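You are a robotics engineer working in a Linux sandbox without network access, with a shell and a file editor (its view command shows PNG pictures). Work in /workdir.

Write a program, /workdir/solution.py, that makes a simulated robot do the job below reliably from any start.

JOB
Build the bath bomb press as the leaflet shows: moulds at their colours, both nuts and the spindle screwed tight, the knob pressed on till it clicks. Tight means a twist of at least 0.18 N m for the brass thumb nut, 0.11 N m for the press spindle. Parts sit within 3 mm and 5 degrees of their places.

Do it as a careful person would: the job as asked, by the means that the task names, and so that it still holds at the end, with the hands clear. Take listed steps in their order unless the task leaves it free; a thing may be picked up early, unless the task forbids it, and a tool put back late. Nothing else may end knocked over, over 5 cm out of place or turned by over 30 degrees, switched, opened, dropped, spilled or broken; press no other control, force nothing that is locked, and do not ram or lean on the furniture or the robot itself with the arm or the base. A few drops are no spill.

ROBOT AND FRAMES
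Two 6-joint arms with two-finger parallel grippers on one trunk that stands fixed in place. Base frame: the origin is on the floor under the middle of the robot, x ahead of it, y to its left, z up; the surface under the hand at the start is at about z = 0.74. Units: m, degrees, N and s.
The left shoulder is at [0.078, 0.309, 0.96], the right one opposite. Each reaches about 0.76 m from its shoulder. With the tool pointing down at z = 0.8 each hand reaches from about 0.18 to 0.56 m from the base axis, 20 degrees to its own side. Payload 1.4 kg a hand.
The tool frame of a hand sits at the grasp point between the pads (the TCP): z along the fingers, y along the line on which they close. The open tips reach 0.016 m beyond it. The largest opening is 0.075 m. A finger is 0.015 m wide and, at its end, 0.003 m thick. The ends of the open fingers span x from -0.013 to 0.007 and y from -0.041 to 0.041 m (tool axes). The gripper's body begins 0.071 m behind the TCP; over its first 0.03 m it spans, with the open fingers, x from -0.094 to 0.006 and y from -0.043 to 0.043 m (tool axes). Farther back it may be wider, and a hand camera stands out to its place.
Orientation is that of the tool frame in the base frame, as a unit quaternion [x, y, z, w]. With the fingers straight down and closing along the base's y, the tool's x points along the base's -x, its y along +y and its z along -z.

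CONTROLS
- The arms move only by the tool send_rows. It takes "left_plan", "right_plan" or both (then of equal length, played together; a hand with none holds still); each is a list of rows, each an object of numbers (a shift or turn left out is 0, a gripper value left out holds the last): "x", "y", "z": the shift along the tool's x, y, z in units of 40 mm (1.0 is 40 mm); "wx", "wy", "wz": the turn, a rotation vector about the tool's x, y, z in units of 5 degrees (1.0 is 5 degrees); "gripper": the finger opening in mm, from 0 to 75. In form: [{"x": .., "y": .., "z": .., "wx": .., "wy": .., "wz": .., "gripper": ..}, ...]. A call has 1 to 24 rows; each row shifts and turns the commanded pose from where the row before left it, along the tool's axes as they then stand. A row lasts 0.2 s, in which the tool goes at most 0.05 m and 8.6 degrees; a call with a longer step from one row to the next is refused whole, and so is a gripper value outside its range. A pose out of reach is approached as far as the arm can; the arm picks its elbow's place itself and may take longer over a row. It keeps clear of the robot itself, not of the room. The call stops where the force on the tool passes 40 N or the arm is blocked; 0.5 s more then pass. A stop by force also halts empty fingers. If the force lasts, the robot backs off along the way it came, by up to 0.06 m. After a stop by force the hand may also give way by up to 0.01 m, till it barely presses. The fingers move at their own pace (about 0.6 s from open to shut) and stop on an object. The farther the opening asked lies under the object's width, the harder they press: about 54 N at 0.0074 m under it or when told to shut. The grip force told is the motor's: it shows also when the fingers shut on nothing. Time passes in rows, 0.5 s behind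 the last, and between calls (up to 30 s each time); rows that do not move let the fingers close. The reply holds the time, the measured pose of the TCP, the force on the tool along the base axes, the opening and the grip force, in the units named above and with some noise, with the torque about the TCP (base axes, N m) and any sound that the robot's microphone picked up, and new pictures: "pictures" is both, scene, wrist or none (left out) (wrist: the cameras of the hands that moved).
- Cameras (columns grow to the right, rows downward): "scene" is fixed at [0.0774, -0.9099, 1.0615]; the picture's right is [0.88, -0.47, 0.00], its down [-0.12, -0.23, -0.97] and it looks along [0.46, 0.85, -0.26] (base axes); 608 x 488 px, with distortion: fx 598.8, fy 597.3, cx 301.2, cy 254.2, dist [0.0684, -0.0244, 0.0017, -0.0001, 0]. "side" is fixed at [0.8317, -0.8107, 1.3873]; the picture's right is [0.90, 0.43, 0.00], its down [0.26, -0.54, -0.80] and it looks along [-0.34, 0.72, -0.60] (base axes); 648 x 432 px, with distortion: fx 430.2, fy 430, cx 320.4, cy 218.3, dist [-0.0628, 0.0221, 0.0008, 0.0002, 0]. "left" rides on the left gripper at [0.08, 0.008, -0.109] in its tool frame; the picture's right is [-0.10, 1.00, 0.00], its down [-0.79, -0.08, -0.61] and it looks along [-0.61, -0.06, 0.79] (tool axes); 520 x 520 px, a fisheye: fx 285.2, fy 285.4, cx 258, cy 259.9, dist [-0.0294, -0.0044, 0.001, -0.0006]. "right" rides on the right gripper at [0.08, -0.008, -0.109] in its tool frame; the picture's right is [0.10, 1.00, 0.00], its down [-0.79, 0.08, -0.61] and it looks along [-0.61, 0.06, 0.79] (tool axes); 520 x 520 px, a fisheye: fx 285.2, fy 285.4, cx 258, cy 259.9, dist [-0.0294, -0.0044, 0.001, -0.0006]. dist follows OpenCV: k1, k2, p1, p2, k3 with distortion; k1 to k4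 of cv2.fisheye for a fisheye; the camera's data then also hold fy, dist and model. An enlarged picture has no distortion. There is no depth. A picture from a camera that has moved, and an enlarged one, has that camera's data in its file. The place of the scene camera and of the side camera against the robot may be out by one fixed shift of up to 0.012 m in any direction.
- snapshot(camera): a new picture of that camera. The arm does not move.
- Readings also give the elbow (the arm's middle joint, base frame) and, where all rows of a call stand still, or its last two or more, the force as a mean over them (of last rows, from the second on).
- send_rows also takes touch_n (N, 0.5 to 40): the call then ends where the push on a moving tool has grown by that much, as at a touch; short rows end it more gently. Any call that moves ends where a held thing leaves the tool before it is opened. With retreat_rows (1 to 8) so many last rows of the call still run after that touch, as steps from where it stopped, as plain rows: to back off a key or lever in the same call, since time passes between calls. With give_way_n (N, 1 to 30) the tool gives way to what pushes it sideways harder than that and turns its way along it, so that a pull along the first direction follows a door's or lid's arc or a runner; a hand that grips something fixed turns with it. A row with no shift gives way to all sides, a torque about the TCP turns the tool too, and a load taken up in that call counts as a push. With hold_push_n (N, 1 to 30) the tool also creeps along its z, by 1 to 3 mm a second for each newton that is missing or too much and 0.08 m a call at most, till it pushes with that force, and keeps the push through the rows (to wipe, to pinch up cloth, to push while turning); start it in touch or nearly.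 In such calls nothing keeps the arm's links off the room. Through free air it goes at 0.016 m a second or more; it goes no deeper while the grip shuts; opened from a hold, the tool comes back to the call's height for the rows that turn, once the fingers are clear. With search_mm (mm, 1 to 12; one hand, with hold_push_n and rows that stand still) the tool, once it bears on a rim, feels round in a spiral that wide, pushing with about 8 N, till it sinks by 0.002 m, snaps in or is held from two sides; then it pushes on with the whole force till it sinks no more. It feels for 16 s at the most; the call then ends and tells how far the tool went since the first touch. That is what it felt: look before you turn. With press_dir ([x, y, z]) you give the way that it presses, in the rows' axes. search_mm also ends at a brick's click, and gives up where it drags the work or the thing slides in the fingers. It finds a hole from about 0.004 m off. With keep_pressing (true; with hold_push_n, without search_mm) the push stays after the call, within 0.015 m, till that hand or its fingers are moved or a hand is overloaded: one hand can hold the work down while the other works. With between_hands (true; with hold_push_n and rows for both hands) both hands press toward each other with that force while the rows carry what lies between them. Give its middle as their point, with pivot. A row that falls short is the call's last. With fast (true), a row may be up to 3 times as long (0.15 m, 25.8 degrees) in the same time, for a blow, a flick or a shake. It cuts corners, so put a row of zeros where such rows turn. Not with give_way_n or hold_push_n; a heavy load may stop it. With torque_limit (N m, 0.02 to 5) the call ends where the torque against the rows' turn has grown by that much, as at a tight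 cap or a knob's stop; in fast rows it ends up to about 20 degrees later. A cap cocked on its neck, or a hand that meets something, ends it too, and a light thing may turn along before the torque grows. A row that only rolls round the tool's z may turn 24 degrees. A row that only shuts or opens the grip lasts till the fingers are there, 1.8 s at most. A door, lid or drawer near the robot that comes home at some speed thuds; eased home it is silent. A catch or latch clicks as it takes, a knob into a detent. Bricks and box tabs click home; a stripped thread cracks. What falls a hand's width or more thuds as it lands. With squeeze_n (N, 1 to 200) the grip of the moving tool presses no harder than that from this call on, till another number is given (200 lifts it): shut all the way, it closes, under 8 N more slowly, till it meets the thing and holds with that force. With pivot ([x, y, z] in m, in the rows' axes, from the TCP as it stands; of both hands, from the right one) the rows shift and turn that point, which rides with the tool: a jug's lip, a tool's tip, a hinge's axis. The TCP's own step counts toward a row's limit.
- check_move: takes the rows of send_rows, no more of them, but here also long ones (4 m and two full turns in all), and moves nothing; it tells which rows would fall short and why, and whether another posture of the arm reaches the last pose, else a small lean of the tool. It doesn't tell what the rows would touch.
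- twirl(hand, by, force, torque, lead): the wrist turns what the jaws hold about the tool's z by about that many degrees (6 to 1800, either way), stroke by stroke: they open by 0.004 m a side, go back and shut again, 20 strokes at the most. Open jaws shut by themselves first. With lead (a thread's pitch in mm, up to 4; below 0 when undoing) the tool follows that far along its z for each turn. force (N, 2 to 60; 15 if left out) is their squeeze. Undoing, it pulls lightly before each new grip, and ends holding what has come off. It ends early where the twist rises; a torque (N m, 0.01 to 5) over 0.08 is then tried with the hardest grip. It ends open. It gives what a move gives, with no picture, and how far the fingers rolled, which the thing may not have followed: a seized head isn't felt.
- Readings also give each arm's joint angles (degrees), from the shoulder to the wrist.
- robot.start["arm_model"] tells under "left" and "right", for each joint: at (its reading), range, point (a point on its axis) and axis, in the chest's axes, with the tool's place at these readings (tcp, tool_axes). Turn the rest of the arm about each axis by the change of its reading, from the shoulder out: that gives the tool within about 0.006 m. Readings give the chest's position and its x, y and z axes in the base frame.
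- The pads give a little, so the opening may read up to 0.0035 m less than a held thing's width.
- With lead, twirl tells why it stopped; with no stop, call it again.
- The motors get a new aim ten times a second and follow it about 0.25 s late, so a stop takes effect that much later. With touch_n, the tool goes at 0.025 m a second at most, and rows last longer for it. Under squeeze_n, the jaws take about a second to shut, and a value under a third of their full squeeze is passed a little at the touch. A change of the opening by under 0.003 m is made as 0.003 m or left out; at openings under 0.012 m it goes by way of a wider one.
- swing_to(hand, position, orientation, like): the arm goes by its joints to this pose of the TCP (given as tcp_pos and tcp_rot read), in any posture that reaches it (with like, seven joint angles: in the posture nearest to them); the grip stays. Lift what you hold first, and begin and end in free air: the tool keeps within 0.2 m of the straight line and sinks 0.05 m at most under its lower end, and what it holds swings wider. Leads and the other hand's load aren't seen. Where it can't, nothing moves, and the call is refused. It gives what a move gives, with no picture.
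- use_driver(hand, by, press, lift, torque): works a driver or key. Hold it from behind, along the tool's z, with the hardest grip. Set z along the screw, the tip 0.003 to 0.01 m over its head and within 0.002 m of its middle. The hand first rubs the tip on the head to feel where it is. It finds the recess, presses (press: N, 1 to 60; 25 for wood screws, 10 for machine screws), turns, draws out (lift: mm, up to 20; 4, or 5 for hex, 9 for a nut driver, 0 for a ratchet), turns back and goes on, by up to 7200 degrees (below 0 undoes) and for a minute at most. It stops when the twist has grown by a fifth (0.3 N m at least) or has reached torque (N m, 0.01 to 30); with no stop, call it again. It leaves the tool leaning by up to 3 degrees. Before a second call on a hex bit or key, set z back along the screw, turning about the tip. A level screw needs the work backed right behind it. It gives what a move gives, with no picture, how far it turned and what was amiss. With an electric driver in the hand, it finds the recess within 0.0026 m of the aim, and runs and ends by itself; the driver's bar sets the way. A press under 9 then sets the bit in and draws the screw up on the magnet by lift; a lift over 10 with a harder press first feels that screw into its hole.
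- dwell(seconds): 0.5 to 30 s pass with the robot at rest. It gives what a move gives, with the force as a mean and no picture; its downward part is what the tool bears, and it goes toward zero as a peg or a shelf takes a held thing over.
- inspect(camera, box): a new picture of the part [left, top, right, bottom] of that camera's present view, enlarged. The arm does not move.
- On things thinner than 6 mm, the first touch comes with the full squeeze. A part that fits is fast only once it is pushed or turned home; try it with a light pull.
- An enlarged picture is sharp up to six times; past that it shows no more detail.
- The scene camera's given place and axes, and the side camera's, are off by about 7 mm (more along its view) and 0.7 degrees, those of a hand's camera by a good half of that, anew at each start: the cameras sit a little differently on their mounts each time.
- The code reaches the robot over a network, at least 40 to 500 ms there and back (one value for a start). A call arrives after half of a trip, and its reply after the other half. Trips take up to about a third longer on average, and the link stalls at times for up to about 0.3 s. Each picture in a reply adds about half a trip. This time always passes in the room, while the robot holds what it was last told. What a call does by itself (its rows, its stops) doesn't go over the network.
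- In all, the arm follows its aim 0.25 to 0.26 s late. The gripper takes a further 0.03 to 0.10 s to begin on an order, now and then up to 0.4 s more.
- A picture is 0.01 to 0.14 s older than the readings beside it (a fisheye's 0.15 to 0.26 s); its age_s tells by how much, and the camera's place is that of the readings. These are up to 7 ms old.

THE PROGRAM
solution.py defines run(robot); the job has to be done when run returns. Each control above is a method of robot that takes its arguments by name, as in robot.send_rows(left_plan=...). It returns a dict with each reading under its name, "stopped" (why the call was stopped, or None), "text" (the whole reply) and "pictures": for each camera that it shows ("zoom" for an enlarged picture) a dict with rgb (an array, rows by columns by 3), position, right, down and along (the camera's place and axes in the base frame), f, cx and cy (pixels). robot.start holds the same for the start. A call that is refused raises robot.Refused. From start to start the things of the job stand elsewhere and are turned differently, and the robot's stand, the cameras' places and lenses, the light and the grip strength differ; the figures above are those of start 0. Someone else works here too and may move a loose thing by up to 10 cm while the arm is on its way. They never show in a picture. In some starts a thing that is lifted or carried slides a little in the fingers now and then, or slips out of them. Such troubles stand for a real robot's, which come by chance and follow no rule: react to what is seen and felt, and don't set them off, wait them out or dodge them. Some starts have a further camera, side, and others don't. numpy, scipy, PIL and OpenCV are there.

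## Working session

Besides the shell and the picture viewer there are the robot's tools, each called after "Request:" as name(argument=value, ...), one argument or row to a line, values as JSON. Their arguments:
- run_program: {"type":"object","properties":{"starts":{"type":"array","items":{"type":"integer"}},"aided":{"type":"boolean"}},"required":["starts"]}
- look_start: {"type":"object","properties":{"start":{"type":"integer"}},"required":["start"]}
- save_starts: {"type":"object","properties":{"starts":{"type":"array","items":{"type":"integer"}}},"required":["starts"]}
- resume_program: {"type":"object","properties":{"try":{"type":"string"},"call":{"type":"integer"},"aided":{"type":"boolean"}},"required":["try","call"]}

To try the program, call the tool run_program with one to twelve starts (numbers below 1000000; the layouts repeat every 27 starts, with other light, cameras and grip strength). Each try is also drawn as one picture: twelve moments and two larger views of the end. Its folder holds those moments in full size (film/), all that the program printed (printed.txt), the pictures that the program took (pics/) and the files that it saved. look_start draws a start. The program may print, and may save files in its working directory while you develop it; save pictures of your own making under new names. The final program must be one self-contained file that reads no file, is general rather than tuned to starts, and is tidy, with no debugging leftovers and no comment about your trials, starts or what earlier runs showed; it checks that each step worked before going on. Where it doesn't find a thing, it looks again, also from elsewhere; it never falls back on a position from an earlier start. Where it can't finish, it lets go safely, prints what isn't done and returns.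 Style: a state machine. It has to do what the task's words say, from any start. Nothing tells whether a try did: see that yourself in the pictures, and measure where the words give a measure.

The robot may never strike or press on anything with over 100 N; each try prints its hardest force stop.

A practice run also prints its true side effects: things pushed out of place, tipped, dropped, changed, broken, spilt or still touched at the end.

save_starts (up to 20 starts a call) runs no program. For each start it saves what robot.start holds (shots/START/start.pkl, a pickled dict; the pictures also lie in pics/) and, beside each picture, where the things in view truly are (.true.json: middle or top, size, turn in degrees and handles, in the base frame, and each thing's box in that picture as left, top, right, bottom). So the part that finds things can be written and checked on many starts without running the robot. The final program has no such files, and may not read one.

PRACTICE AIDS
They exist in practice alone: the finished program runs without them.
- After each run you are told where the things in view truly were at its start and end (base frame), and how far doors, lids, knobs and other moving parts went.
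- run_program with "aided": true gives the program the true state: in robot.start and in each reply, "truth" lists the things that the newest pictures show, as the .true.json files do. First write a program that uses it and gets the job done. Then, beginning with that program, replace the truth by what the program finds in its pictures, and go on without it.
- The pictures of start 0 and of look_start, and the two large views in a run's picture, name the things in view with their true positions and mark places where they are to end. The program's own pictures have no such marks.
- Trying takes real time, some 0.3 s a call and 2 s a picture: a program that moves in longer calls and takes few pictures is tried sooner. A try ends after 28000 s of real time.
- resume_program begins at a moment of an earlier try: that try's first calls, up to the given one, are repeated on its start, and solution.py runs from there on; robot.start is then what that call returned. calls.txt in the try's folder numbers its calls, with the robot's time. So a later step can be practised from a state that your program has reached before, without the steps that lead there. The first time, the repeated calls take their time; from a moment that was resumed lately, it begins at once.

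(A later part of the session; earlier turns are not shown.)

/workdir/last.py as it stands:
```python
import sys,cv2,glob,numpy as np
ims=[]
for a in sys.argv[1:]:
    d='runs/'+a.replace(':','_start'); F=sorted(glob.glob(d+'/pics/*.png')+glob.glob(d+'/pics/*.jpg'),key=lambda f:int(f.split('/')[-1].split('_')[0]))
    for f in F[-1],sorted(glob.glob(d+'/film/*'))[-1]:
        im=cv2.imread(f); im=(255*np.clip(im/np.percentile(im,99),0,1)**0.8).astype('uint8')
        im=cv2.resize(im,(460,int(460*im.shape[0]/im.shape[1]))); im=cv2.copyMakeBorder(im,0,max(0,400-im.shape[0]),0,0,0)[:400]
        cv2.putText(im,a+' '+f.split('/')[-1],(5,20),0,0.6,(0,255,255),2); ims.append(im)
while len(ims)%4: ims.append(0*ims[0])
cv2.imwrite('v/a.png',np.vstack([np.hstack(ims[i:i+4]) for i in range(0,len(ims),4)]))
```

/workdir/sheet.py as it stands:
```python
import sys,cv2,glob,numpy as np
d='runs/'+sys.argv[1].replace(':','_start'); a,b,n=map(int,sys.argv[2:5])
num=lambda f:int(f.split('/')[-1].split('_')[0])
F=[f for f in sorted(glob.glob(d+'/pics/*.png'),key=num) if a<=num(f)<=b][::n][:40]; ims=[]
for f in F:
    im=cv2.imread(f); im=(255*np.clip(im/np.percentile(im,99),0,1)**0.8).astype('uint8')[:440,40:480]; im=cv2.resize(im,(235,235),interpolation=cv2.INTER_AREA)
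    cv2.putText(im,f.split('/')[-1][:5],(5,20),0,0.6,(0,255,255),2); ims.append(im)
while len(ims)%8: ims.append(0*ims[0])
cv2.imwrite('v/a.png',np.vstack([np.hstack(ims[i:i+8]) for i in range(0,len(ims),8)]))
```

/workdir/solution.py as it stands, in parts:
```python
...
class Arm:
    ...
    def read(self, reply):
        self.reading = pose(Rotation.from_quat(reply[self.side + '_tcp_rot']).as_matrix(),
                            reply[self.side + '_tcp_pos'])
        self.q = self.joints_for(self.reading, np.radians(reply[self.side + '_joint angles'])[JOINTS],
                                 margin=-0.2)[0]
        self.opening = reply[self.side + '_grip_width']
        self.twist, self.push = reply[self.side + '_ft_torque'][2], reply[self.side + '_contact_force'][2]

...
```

Request:
run_program(
  starts=[185,188,263282,916980],
)

```text
start 185: the program ran to its end; ended at 1526 s after 691 calls; force stops 0; side effects: none; picture: runs/035_start185/film.png
truly, at the start (base frame, m): press base middle [0.472, -0.067, 0.81], turned -93.0 degrees; pink lower mould middle [0.461, 0.166, 0.759], turned -90.0 degrees; mould sleeve middle [0.662, 0.408, 0.766], turned 87.0 degrees; pink upper mould middle [0.545, 0.25, 0.762], turned -90.0 degrees; yellow lower mould middle [0.461, 0.334, 0.759], turned -90.0 degrees; mould sleeve middle [0.629, 0.25, 0.77], turned -90.0 degrees; yellow upper mould middle [0.545, 0.166, 0.762], turned -90.0 degrees; teal lower mould middle [0.461, 0.25, 0.759], turned -90.0 degrees; mould sleeve middle [0.629, 0.166, 0.77], turned -90.0 degrees; teal upper mould middle [0.555, 0.411, 0.758], turned -104.0 degrees; wide press plate middle [0.59, -0.07, 0.761], turned -90.0 degrees; red head bar middle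 [0.657, -0.07, 0.763], turned -90.0 degrees; stop tube middle [0.56, -0.3, 0.775], turned -90.0 degrees; stop tube middle [0.552, -0.394, 0.775], turned -58.0 degrees; brass thumb nut middle [0.48, -0.295, 0.751], turned -90.0 degrees; brass thumb nut middle [0.468, -0.423, 0.751], turned 173.0 degrees
truly, at the end (base frame, m): press base middle [0.287, -0.001, 0.81], turned -90.0 degrees; pink lower mould middle [0.292, 0.078, 0.769], turned -63.0 degrees; mould sleeve middle [0.292, 0.078, 0.786], turned -88.0 degrees; pink upper mould middle [0.291, 0.078, 0.804], turned 139.0 degrees; yellow lower mould middle [0.293, -0.001, 0.769], turned 175.0 degrees; mould sleeve middle [0.292, -0.002, 0.786], turned -150.0 degrees; yellow upper mould middle [0.292, -0.002, 0.804], turned 123.0 degrees; teal lower mould middle [0.293, -0.078, 0.769], turned -138.0 degrees; mould sleeve middle [0.293, -0.078, 0.786], turned -159.0 degrees; teal upper mould middle [0.293, -0.077, 0.804], turned 15.0 degrees; wide press plate middle [0.293, 0.0, 0.828], turned -90.0 degrees; red head bar middle [0.293, 0.0, 0.862], turned 90.0 degrees; stop tube middle [0.293, -0.138, 0.791], turned -42.0 degrees; stop tube middle [0.292, 0.136, 0.791], turned 57.0 degrees; brass thumb nut middle [0.294, -0.138, 0.877], turned 36.0 degrees; brass thumb nut middle [0.293, 0.136, 0.877], turned -89.0 degrees
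The press is built.

start 188: the program ran to its end; ended at 715 s after 317 calls; force stops 0; side effects: none; picture: runs/035_start188/film.png
truly, at the start (base frame, m): press base middle [0.476, -0.062, 0.81], turned -88.0 degrees; pink lower mould middle [0.461, 0.166, 0.759], turned -90.0 degrees; mould sleeve middle [0.644, 0.337, 0.77], turned 122.0 degrees; pink upper mould middle [0.545, 0.25, 0.762], turned -90.0 degrees; yellow lower mould middle [0.461, 0.334, 0.759], turned -90.0 degrees; mould sleeve middle [0.629, 0.25, 0.77], turned -90.0 degrees; yellow upper mould middle [0.545, 0.166, 0.762], turned -90.0 degrees; teal lower mould middle [0.461, 0.25, 0.759], turned -90.0 degrees; mould sleeve middle [0.629, 0.166, 0.77], turned -90.0 degrees; teal upper mould middle [0.553, 0.417, 0.758], turned -96.0 degrees; wide press plate middle [0.59, -0.07, 0.761], turned -90.0 degrees; red head bar middle [0.657, -0.07, 0.763], turned -90.0 degrees; stop tube middle [0.576, -0.315, 0.775], turned -89.0 degrees; stop tube middle [0.529, -0.555, 0.771], turned -107.0 degrees; brass thumb nut middle [0.496, -0.311, 0.751], turned -89.0 degrees; brass thumb nut middle [0.497, -0.371, 0.751], turned -89.0 degrees
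truly, at the end (base frame, m): press base middle [0.291, 0.0, 0.81], turned -90.0 degrees; pink lower mould middle [0.297, 0.077, 0.769], turned -10.0 degrees; mould sleeve middle [0.296, 0.077, 0.786], turned 14.0 degrees; pink upper mould middle [0.545, 0.25, 0.762], turned -90.0 degrees; yellow lower mould middle [0.296, 0.0, 0.769], turned -27.0 degrees; mould sleeve middle [0.295, -0.001, 0.786], turned -141.0 degrees; yellow upper mould middle [0.545, 0.166, 0.762], turned -90.0 degrees; teal lower mould middle [0.296, -0.079, 0.769], turned -113.0 degrees; mould sleeve middle [0.403, -0.178, 0.766], turned -82.0 degrees; teal upper mould middle [0.403, -0.178, 0.784], turned -106.0 degrees; wide press plate middle [0.59, -0.07, 0.761], turned -90.0 degrees; red head bar middle [0.657, -0.07, 0.763], turned -90.0 degrees; stop tube middle [0.576, -0.315, 0.775], turned -89.0 degrees; stop tube middle [0.529, -0.555, 0.771], turned -107.0 degrees; brass thumb nut middle [0.496, -0.311, 0.751], turned -89.0 degrees; brass thumb nut middle [0.497, -0.371, 0.751], turned -89.0 degrees
Trouble with the yellow lower mould: the fingers missed the yellow lower mould
Trouble with the teal upper mould: the teal upper mould does not sit in its place
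Trouble with the teal upper mould: the right hand is held up
Trouble with the teal upper mould: the right hand is held up
Trouble with the teal upper mould: the right hand is held up
Trouble with the teal upper mould: the right hand is held up
Trouble with the teal upper mould: the right hand is held up
Trouble with the teal upper mould: the right hand is held up
Trouble with the teal upper mould: the right hand is held up
Trouble with the teal upper mould: the right hand is held up
Trouble with the teal upper mould: the right hand is held up
Trouble with the teal upper mould: the right hand is held up
Trouble with the teal upper mould: the right hand is held up
Trouble with the teal upper mould: the right hand is held up
Not done: teal upper mould, yellow upper mould, pink upper mould, tube, tube, plate, bar, nut, nut, spindle, knob

start 263282: the program ran to its end; ended at 1463 s after 725 calls; force stops 0; side effects: none; picture: runs/035_start263282/film.png
truly, at the start (base frame, m): press base middle [0.481, -0.161, 0.81], turned -92.0 degrees; pink lower mould middle [0.461, 0.066, 0.759], turned -90.0 degrees; mould sleeve middle [0.629, 0.234, 0.77], turned -90.0 degrees; pink upper mould middle [0.545, 0.15, 0.762], turned -90.0 degrees; yellow lower mould middle [0.461, 0.234, 0.759], turned -90.0 degrees; mould sleeve middle [0.629, 0.15, 0.77], turned -90.0 degrees; yellow upper mould middle [0.545, 0.066, 0.762], turned -90.0 degrees; teal lower mould middle [0.461, 0.15, 0.759], turned -90.0 degrees; mould sleeve middle [0.629, 0.066, 0.77], turned -90.0 degrees; teal upper mould middle [0.532, 0.316, 0.758], turned 152.0 degrees; wide press plate middle [0.59, -0.17, 0.761], turned -90.0 degrees; red head bar middle [0.657, -0.17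, 0.763], turned -90.0 degrees; stop tube middle [0.56, -0.4, 0.775], turned -90.0 degrees; stop tube middle [0.479, -0.609, 0.771], turned 85.0 degrees; brass thumb nut middle [0.48, -0.395, 0.751], turned -90.0 degrees; brass thumb nut middle [0.517, -0.443, 0.751], turned -59.0 degrees
truly, at the end (base frame, m): press base middle [0.285, 0.007, 0.81], turned -90.0 degrees; pink lower mould middle [0.291, 0.085, 0.769], turned -3.0 degrees; mould sleeve middle [0.29, 0.085, 0.786], turned -175.0 degrees; pink upper mould middle [0.29, 0.085, 0.804], turned -14.0 degrees; yellow lower mould middle [0.291, 0.006, 0.769], turned 180.0 degrees; mould sleeve middle [0.291, 0.006, 0.786], turned 131.0 degrees; yellow upper mould middle [0.291, 0.006, 0.804], turned -119.0 degrees; teal lower mould middle [0.291, -0.071, 0.769], turned 5.0 degrees; mould sleeve middle [0.292, -0.072, 0.786], turned -168.0 degrees; teal upper mould middle [0.292, -0.072, 0.804], turned -122.0 degrees; wide press plate middle [0.291, 0.007, 0.828], turned 90.0 degrees; red head bar middle [0.291, 0.007, 0.862], turned 90.0 degrees; stop tube middle [0.29, -0.131, 0.791], turned -29.0 degrees; stop tube middle [0.292, 0.144, 0.791], turned -173.0 degrees; brass thumb nut middle [0.29, -0.13, 0.877], turned 39.0 degrees; brass thumb nut middle [0.292, 0.144, 0.877], turned -83.0 degrees
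The press is built.

start 916980: the program ran to its end; ended at 1869 s after 787 calls; force stops 0; side effects: none; picture: runs/035_start916980/film.png
truly, at the start (base frame, m): press base middle [0.472, -0.031, 0.81], turned -88.0 degrees; pink lower mould middle [0.461, 0.216, 0.759], turned -90.0 degrees; mould sleeve middle [0.709, 0.451, 0.766], turned -165.0 degrees; pink upper mould middle [0.545, 0.3, 0.762], turned -90.0 degrees; yellow lower mould middle [0.461, 0.384, 0.759], turned -90.0 degrees; mould sleeve middle [0.629, 0.3, 0.77], turned -90.0 degrees; yellow upper mould middle [0.545, 0.216, 0.762], turned -90.0 degrees; teal lower mould middle [0.461, 0.3, 0.759], turned -90.0 degrees; mould sleeve middle [0.629, 0.216, 0.77], turned -90.0 degrees; teal upper mould middle [0.545, 0.384, 0.762], turned -90.0 degrees; wide press plate middle [0.59, -0.02, 0.761], turned -90.0 degrees; red head bar middle [0.657, -0.02, 0.763], turned -90.0 degrees; stop tube middle [0.56, -0.25, 0.775], turned -90.0 degrees; stop tube middle [0.52, -0.458, 0.771], turned 92.0 degrees; brass thumb nut middle [0.48, -0.245, 0.751], turned -90.0 degrees; brass thumb nut middle [0.48, -0.305, 0.751], turned -90.0 degrees
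truly, at the end (base frame, m): press base middle [0.292, 0.0, 0.81], turned -90.0 degrees; pink lower mould middle [0.296, 0.079, 0.769], turned -110.0 degrees; mould sleeve middle [0.296, 0.079, 0.786], turned 56.0 degrees; pink upper mould middle [0.297, 0.079, 0.804], turned -67.0 degrees; yellow lower mould middle [0.298, 0.0, 0.769], turned 138.0 degrees; mould sleeve middle [0.298, 0.0, 0.786], turned -156.0 degrees; yellow upper mould middle [0.298, -0.001, 0.804], turned 144.0 degrees; teal lower mould middle [0.298, -0.078, 0.769], turned -73.0 degrees; mould sleeve middle [0.298, -0.078, 0.786], turned -179.0 degrees; teal upper mould middle [0.297, -0.078, 0.804], turned -111.0 degrees; wide press plate middle [0.298, 0.001, 0.828], turned 90.0 degrees; red head bar middle [0.298, 0.001, 0.862], turned 90.0 degrees; stop tube middle [0.298, -0.136, 0.791], turned -37.0 degrees; stop tube middle [0.296, 0.137, 0.791], turned -170.0 degrees; brass thumb nut middle [0.298, -0.137, 0.877], turned 17.0 degrees; brass thumb nut middle [0.297, 0.137, 0.877], turned -173.0 degrees
Trouble with the nut: the nut is not where it was
Trouble with the knob: a part has slipped out of the fingers
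The press is built.
```

```bash
cd /workdir && cmp solution.py bak/tidy_v10.py && echo same && wc solution.py && ./py last.py 035:185 035:188 035:263282 035:916980 && ls -la v/a.png
```

```text
same
  2260  13567 109691 solution.py
-rw-r--r-- 1 agent agent 1740597 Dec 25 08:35 v/a.png
```

View /workdir/v/a.png

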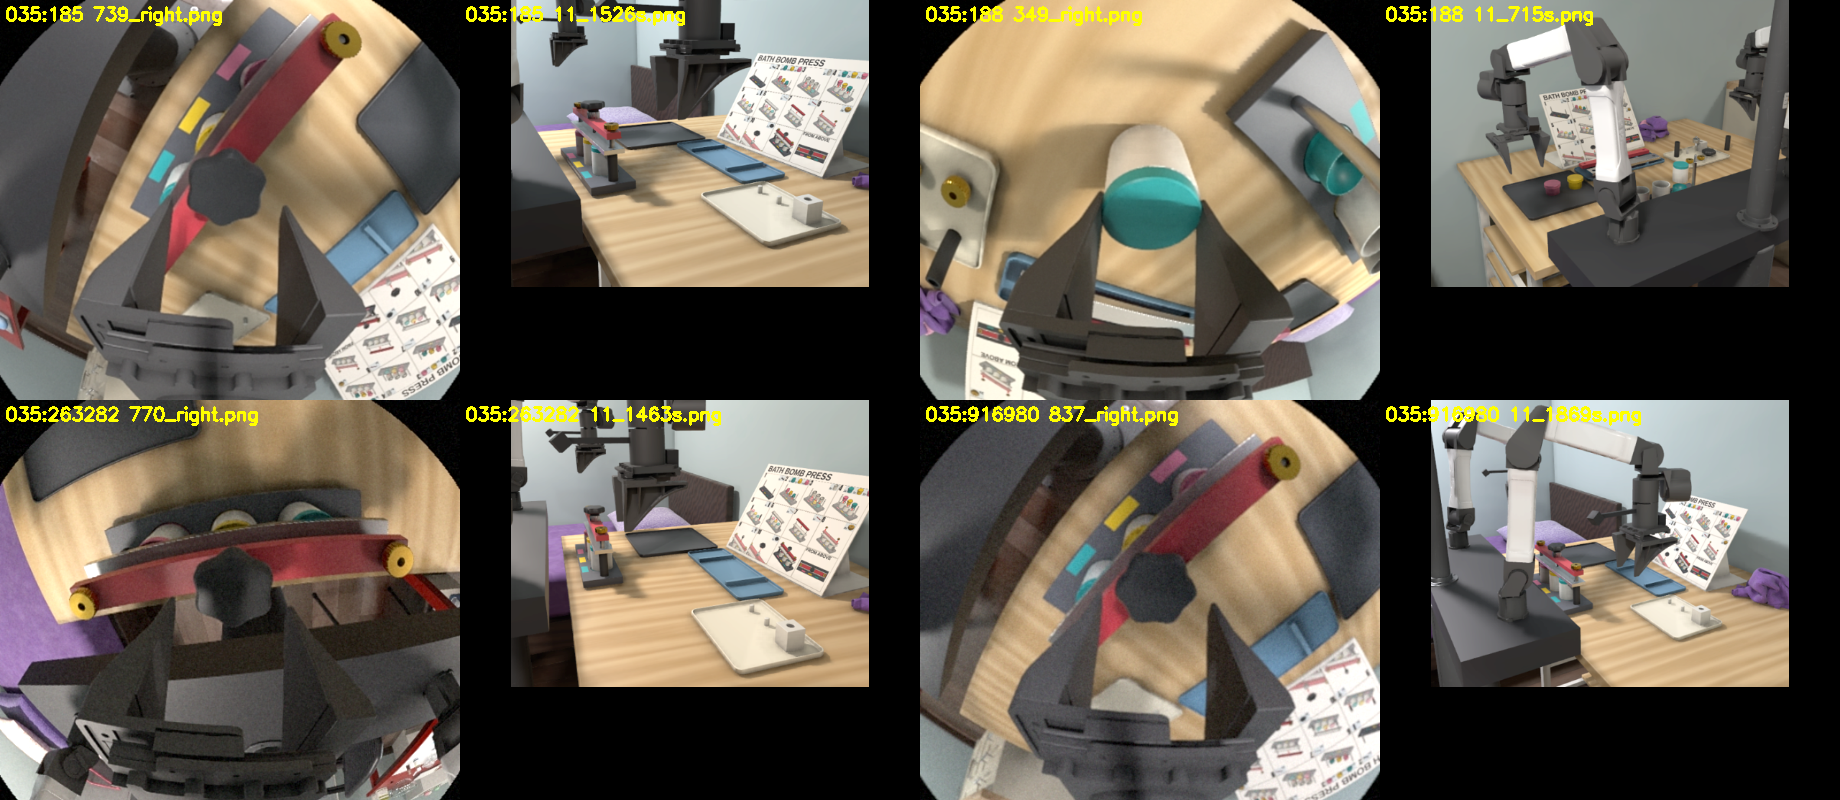

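```bash
cd /workdir && ./py sheet.py 035:188 250 345 1; ls -d */035* 035* 2>/dev/null; find . -maxdepth 3 -path '*035*' -name printed.txt
```

```text
runs/035_start185
runs/035_start188
runs/035_start263282
runs/035_start916980
./runs/035_start916980/printed.txt
./runs/035_start263282/printed.txt
./runs/035_start188/printed.txt
./runs/035_start185/printed.txt
```

View /workdir/v/a.png

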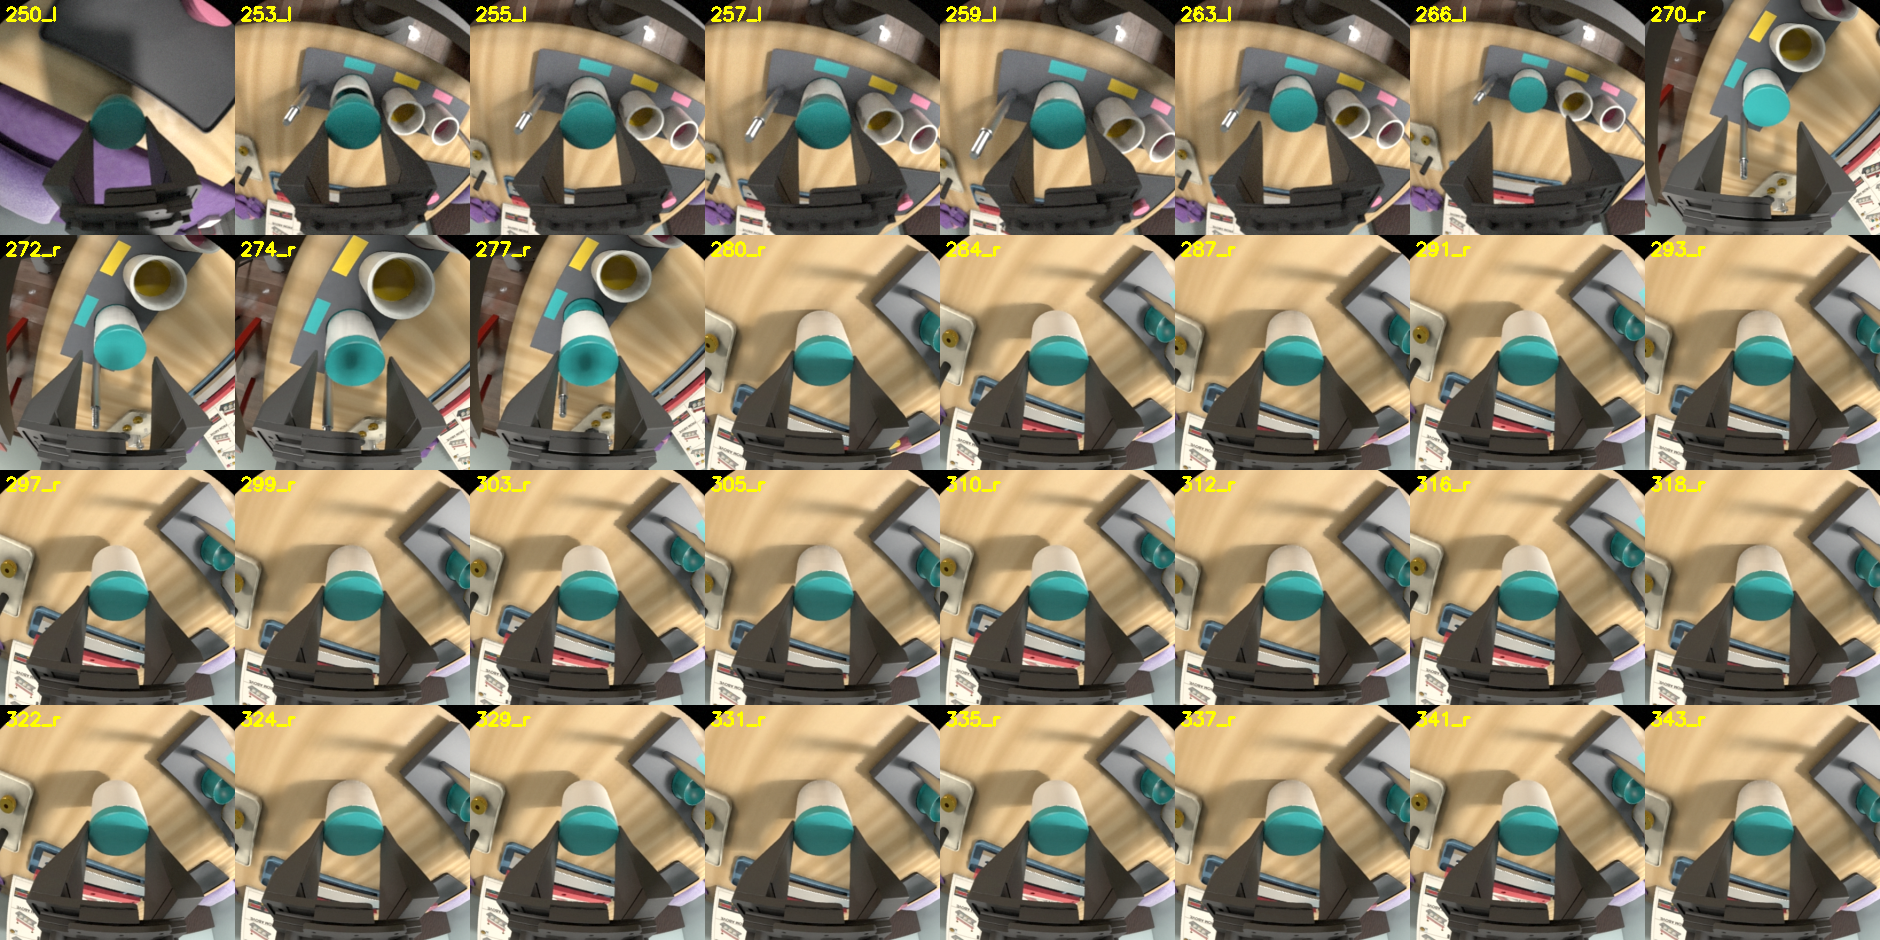

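```bash
cd /workdir && for s in 185 188 263282 916980; do echo "== 035 $s"; cat runs/035_start$s/printed.txt | cut -c1-200 | tail -40; done; for d in runs/033_start*; do echo "== $d"; cut -c1-200 $d/printed.txt | tail -20; done; for s in 147 150; do echo "== 032 $s"; grep -inE "slip|miss|again|fail|stuck|not |lost|thud|drop" runs/032_start$s/printed.txt | cut -c1-200 | tail -15; done; ls runs/035_start185
```

```text
== 035 185
The press is built.
== 035 188
Trouble with the yellow lower mould: the fingers missed the yellow lower mould
Trouble with the teal upper mould: the teal upper mould does not sit in its place
Trouble with the teal upper mould: the right hand is held up
Trouble with the teal upper mould: the right hand is held up
Trouble with the teal upper mould: the right hand is held up
Trouble with the teal upper mould: the right hand is held up
Trouble with the teal upper mould: the right hand is held up
Trouble with the teal upper mould: the right hand is held up
Trouble with the teal upper mould: the right hand is held up
Trouble with the teal upper mould: the right hand is held up
Trouble with the teal upper mould: the right hand is held up
Trouble with the teal upper mould: the right hand is held up
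Trouble with the teal upper mould: the right hand is held up
Trouble with the teal upper mould: the right hand is held up
Not done: teal upper mould, yellow upper mould, pink upper mould, tube, tube, plate, bar, nut, nut, spindle, knob
== 035 263282
The press is built.
== 035 916980
Trouble with the nut: the nut is not where it was
Trouble with the knob: a part has slipped out of the fingers
The press is built.
== runs/033_start152
Trouble with the plate: the plate does not sit in its place
The press is built.
== runs/033_start153
Trouble with the sleeve: the sleeve is not where it was
Trouble with the plate: the plate is not where it was
Trouble with the plate: the plate is not where it was
Trouble with the plate: the plate sticks
Trouble with the bar: the bar is not where it was
Trouble with the bar: the bar is not where it was
Trouble with the bar: the bar is not where it was
The press is built.
== runs/033_start155
Trouble with the pink lower mould: the pink lower mould is not where it was
Trouble with the plate: a part has slipped out of the fingers
The press is built.
== runs/033_start156
Trouble with the pink lower mould: the pink lower mould does not go in
Trouble with the pink upper mould: the pink upper mould is not where it was
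The press is built.
== 032 147
== 032 150
calls.txt
film
film.png
pics
printed.txt
solution.py
```

```bash
cd /workdir && python3 -c "import ast;ast.parse(open('solution.py').read());print('parses')"; grep -nE "open\(|pickle|\.json|truth|imwrite|imread|np\.load|np\.save|start [0-9]+|trial|debug" solution.py | head; grep -nE "^import|^from" solution.py; sed -n 1,30p solution.py
```

```text
parses
7:import contextlib
8:import itertools
9:from dataclasses import dataclass, replace
10:from functools import cached_property, lru_cache
11:from operator import itemgetter
13:import cv2
14:import numpy as np
15:from scipy.spatial import ConvexHull
16:from scipy.spatial.transform import Rotation
"""Builds the bath bomb press with two arms, guided by the hand cameras.

One Kalman filter holds the errors of both arms and the poses of all things; it is fed by
fitting the things' outlines to the pictures. A state machine takes the leaflet's steps in
order, checks each one and repeats what has failed. Lengths are metres, angles radians.
"""
import contextlib
import itertools
from dataclasses import dataclass, replace
from functools import cached_property, lru_cache
from operator import itemgetter

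import cv2
import numpy as np
from scipy.spatial import ConvexHull
from scipy.spatial.transform import Rotation

MM = 0.001
DEG = np.pi / 180
X, Y, Z = np.eye(3)
FIRST = itemgetter(0)


# ---------------------------------------------------------------- poses

def norm(v):
    return np.sqrt(np.square(v).sum(-1))


def unit(v):
```

```bash
cd /workdir && for s in 147 150; do echo "== 032 $s"; wc -l runs/032_start$s/printed.txt; grep -iE "trouble|built|not done|tight|twist|snap|click" runs/032_start$s/printed.txt | cut -c1-220 | tail -14; done; for s in 185 263282 916980; do echo "== $s"; grep -iE "twirl" runs/035_start$s/calls.txt | cut -c1-260 | tail -6; done
```

```text
== 032 147
2 runs/032_start147/printed.txt
The press is built.
== 032 150
2 runs/032_start150/printed.txt
The press is built.
== 185
== 263282
== 916980
```

```bash
cd /workdir && cat runs/032_start147/printed.txt runs/032_start150/printed.txt; tail -5 runs/035_start185/calls.txt | cut -c1-200; grep -nE "TIGHT|tight|twist" solution.py | cut -c1-170 | head -20
```

```text
The press is built.
3041 s real, 1342 s; 
The press is built.
2951 s real, 1290 s; 
687 1517.7 s send_rows
688 1518.7 s send_rows
689 1520.4 s send_rows
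690 1520.5 s snapshot
691 1526.2 s send_rows
65:def from_twist(twist):
66:    return pose(turn(twist[3:]), twist[:3])
69:def to_twist(t):
81:    """Standard deviations of a twist."""
140:        """Pixels and normals of edge points, and how a twist of the thing moves them along the normals."""
184:        """How well the picture shows a thing after each of these twists; only edges where free is set count."""
574:    errors holds joint offsets, link flex per N m, drift with posture, and the stand's twist.
603:        self.twist, self.push = reply[self.side + '_ft_torque'][2], reply[self.side + '_contact_force'][2]
634:        return from_twist(self.errors[18:]) @ self.chain(q + self.bend(q))[0]
641:        screws = adjoint(from_twist(self.errors[18:])) @ self.screws(self.q + self.bend(self.q))
653:            miss = np.concatenate([target[:3, 3] - tool[:3, 3], 0.2 * to_twist(target @ inverse(tool))[3:]])
663:        target = inverse(from_twist(self.errors[18:])) @ target
699:            step = to_twist(inverse(before) @ after) / spread(40, 5)
707:        steps = np.array([to_twist(inverse(a) @ b) for a, b in itertools.pairwise(tools)])
744:        self.local = self.local @ from_twist(step)
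850:            step = gain @ (firmness @ (slope @ total - to_twist(inverse(measured) @ placed)) + pull) - total
1030:            firmness, pull = prior.copy(), prior @ to_twist(inverse(place) @ guess)
1034:                pull += soften @ (fit.firmness @ to_twist(inverse(place) @ view.eye @ fit.placed) + fit.pull)
1035:            place, cov = place @ from_twist(np.linalg.solve(firmness, pull)), np.linalg.inv(firmness) + np.diag(unsure)
1086:        start = placed @ from_twist(move)
```

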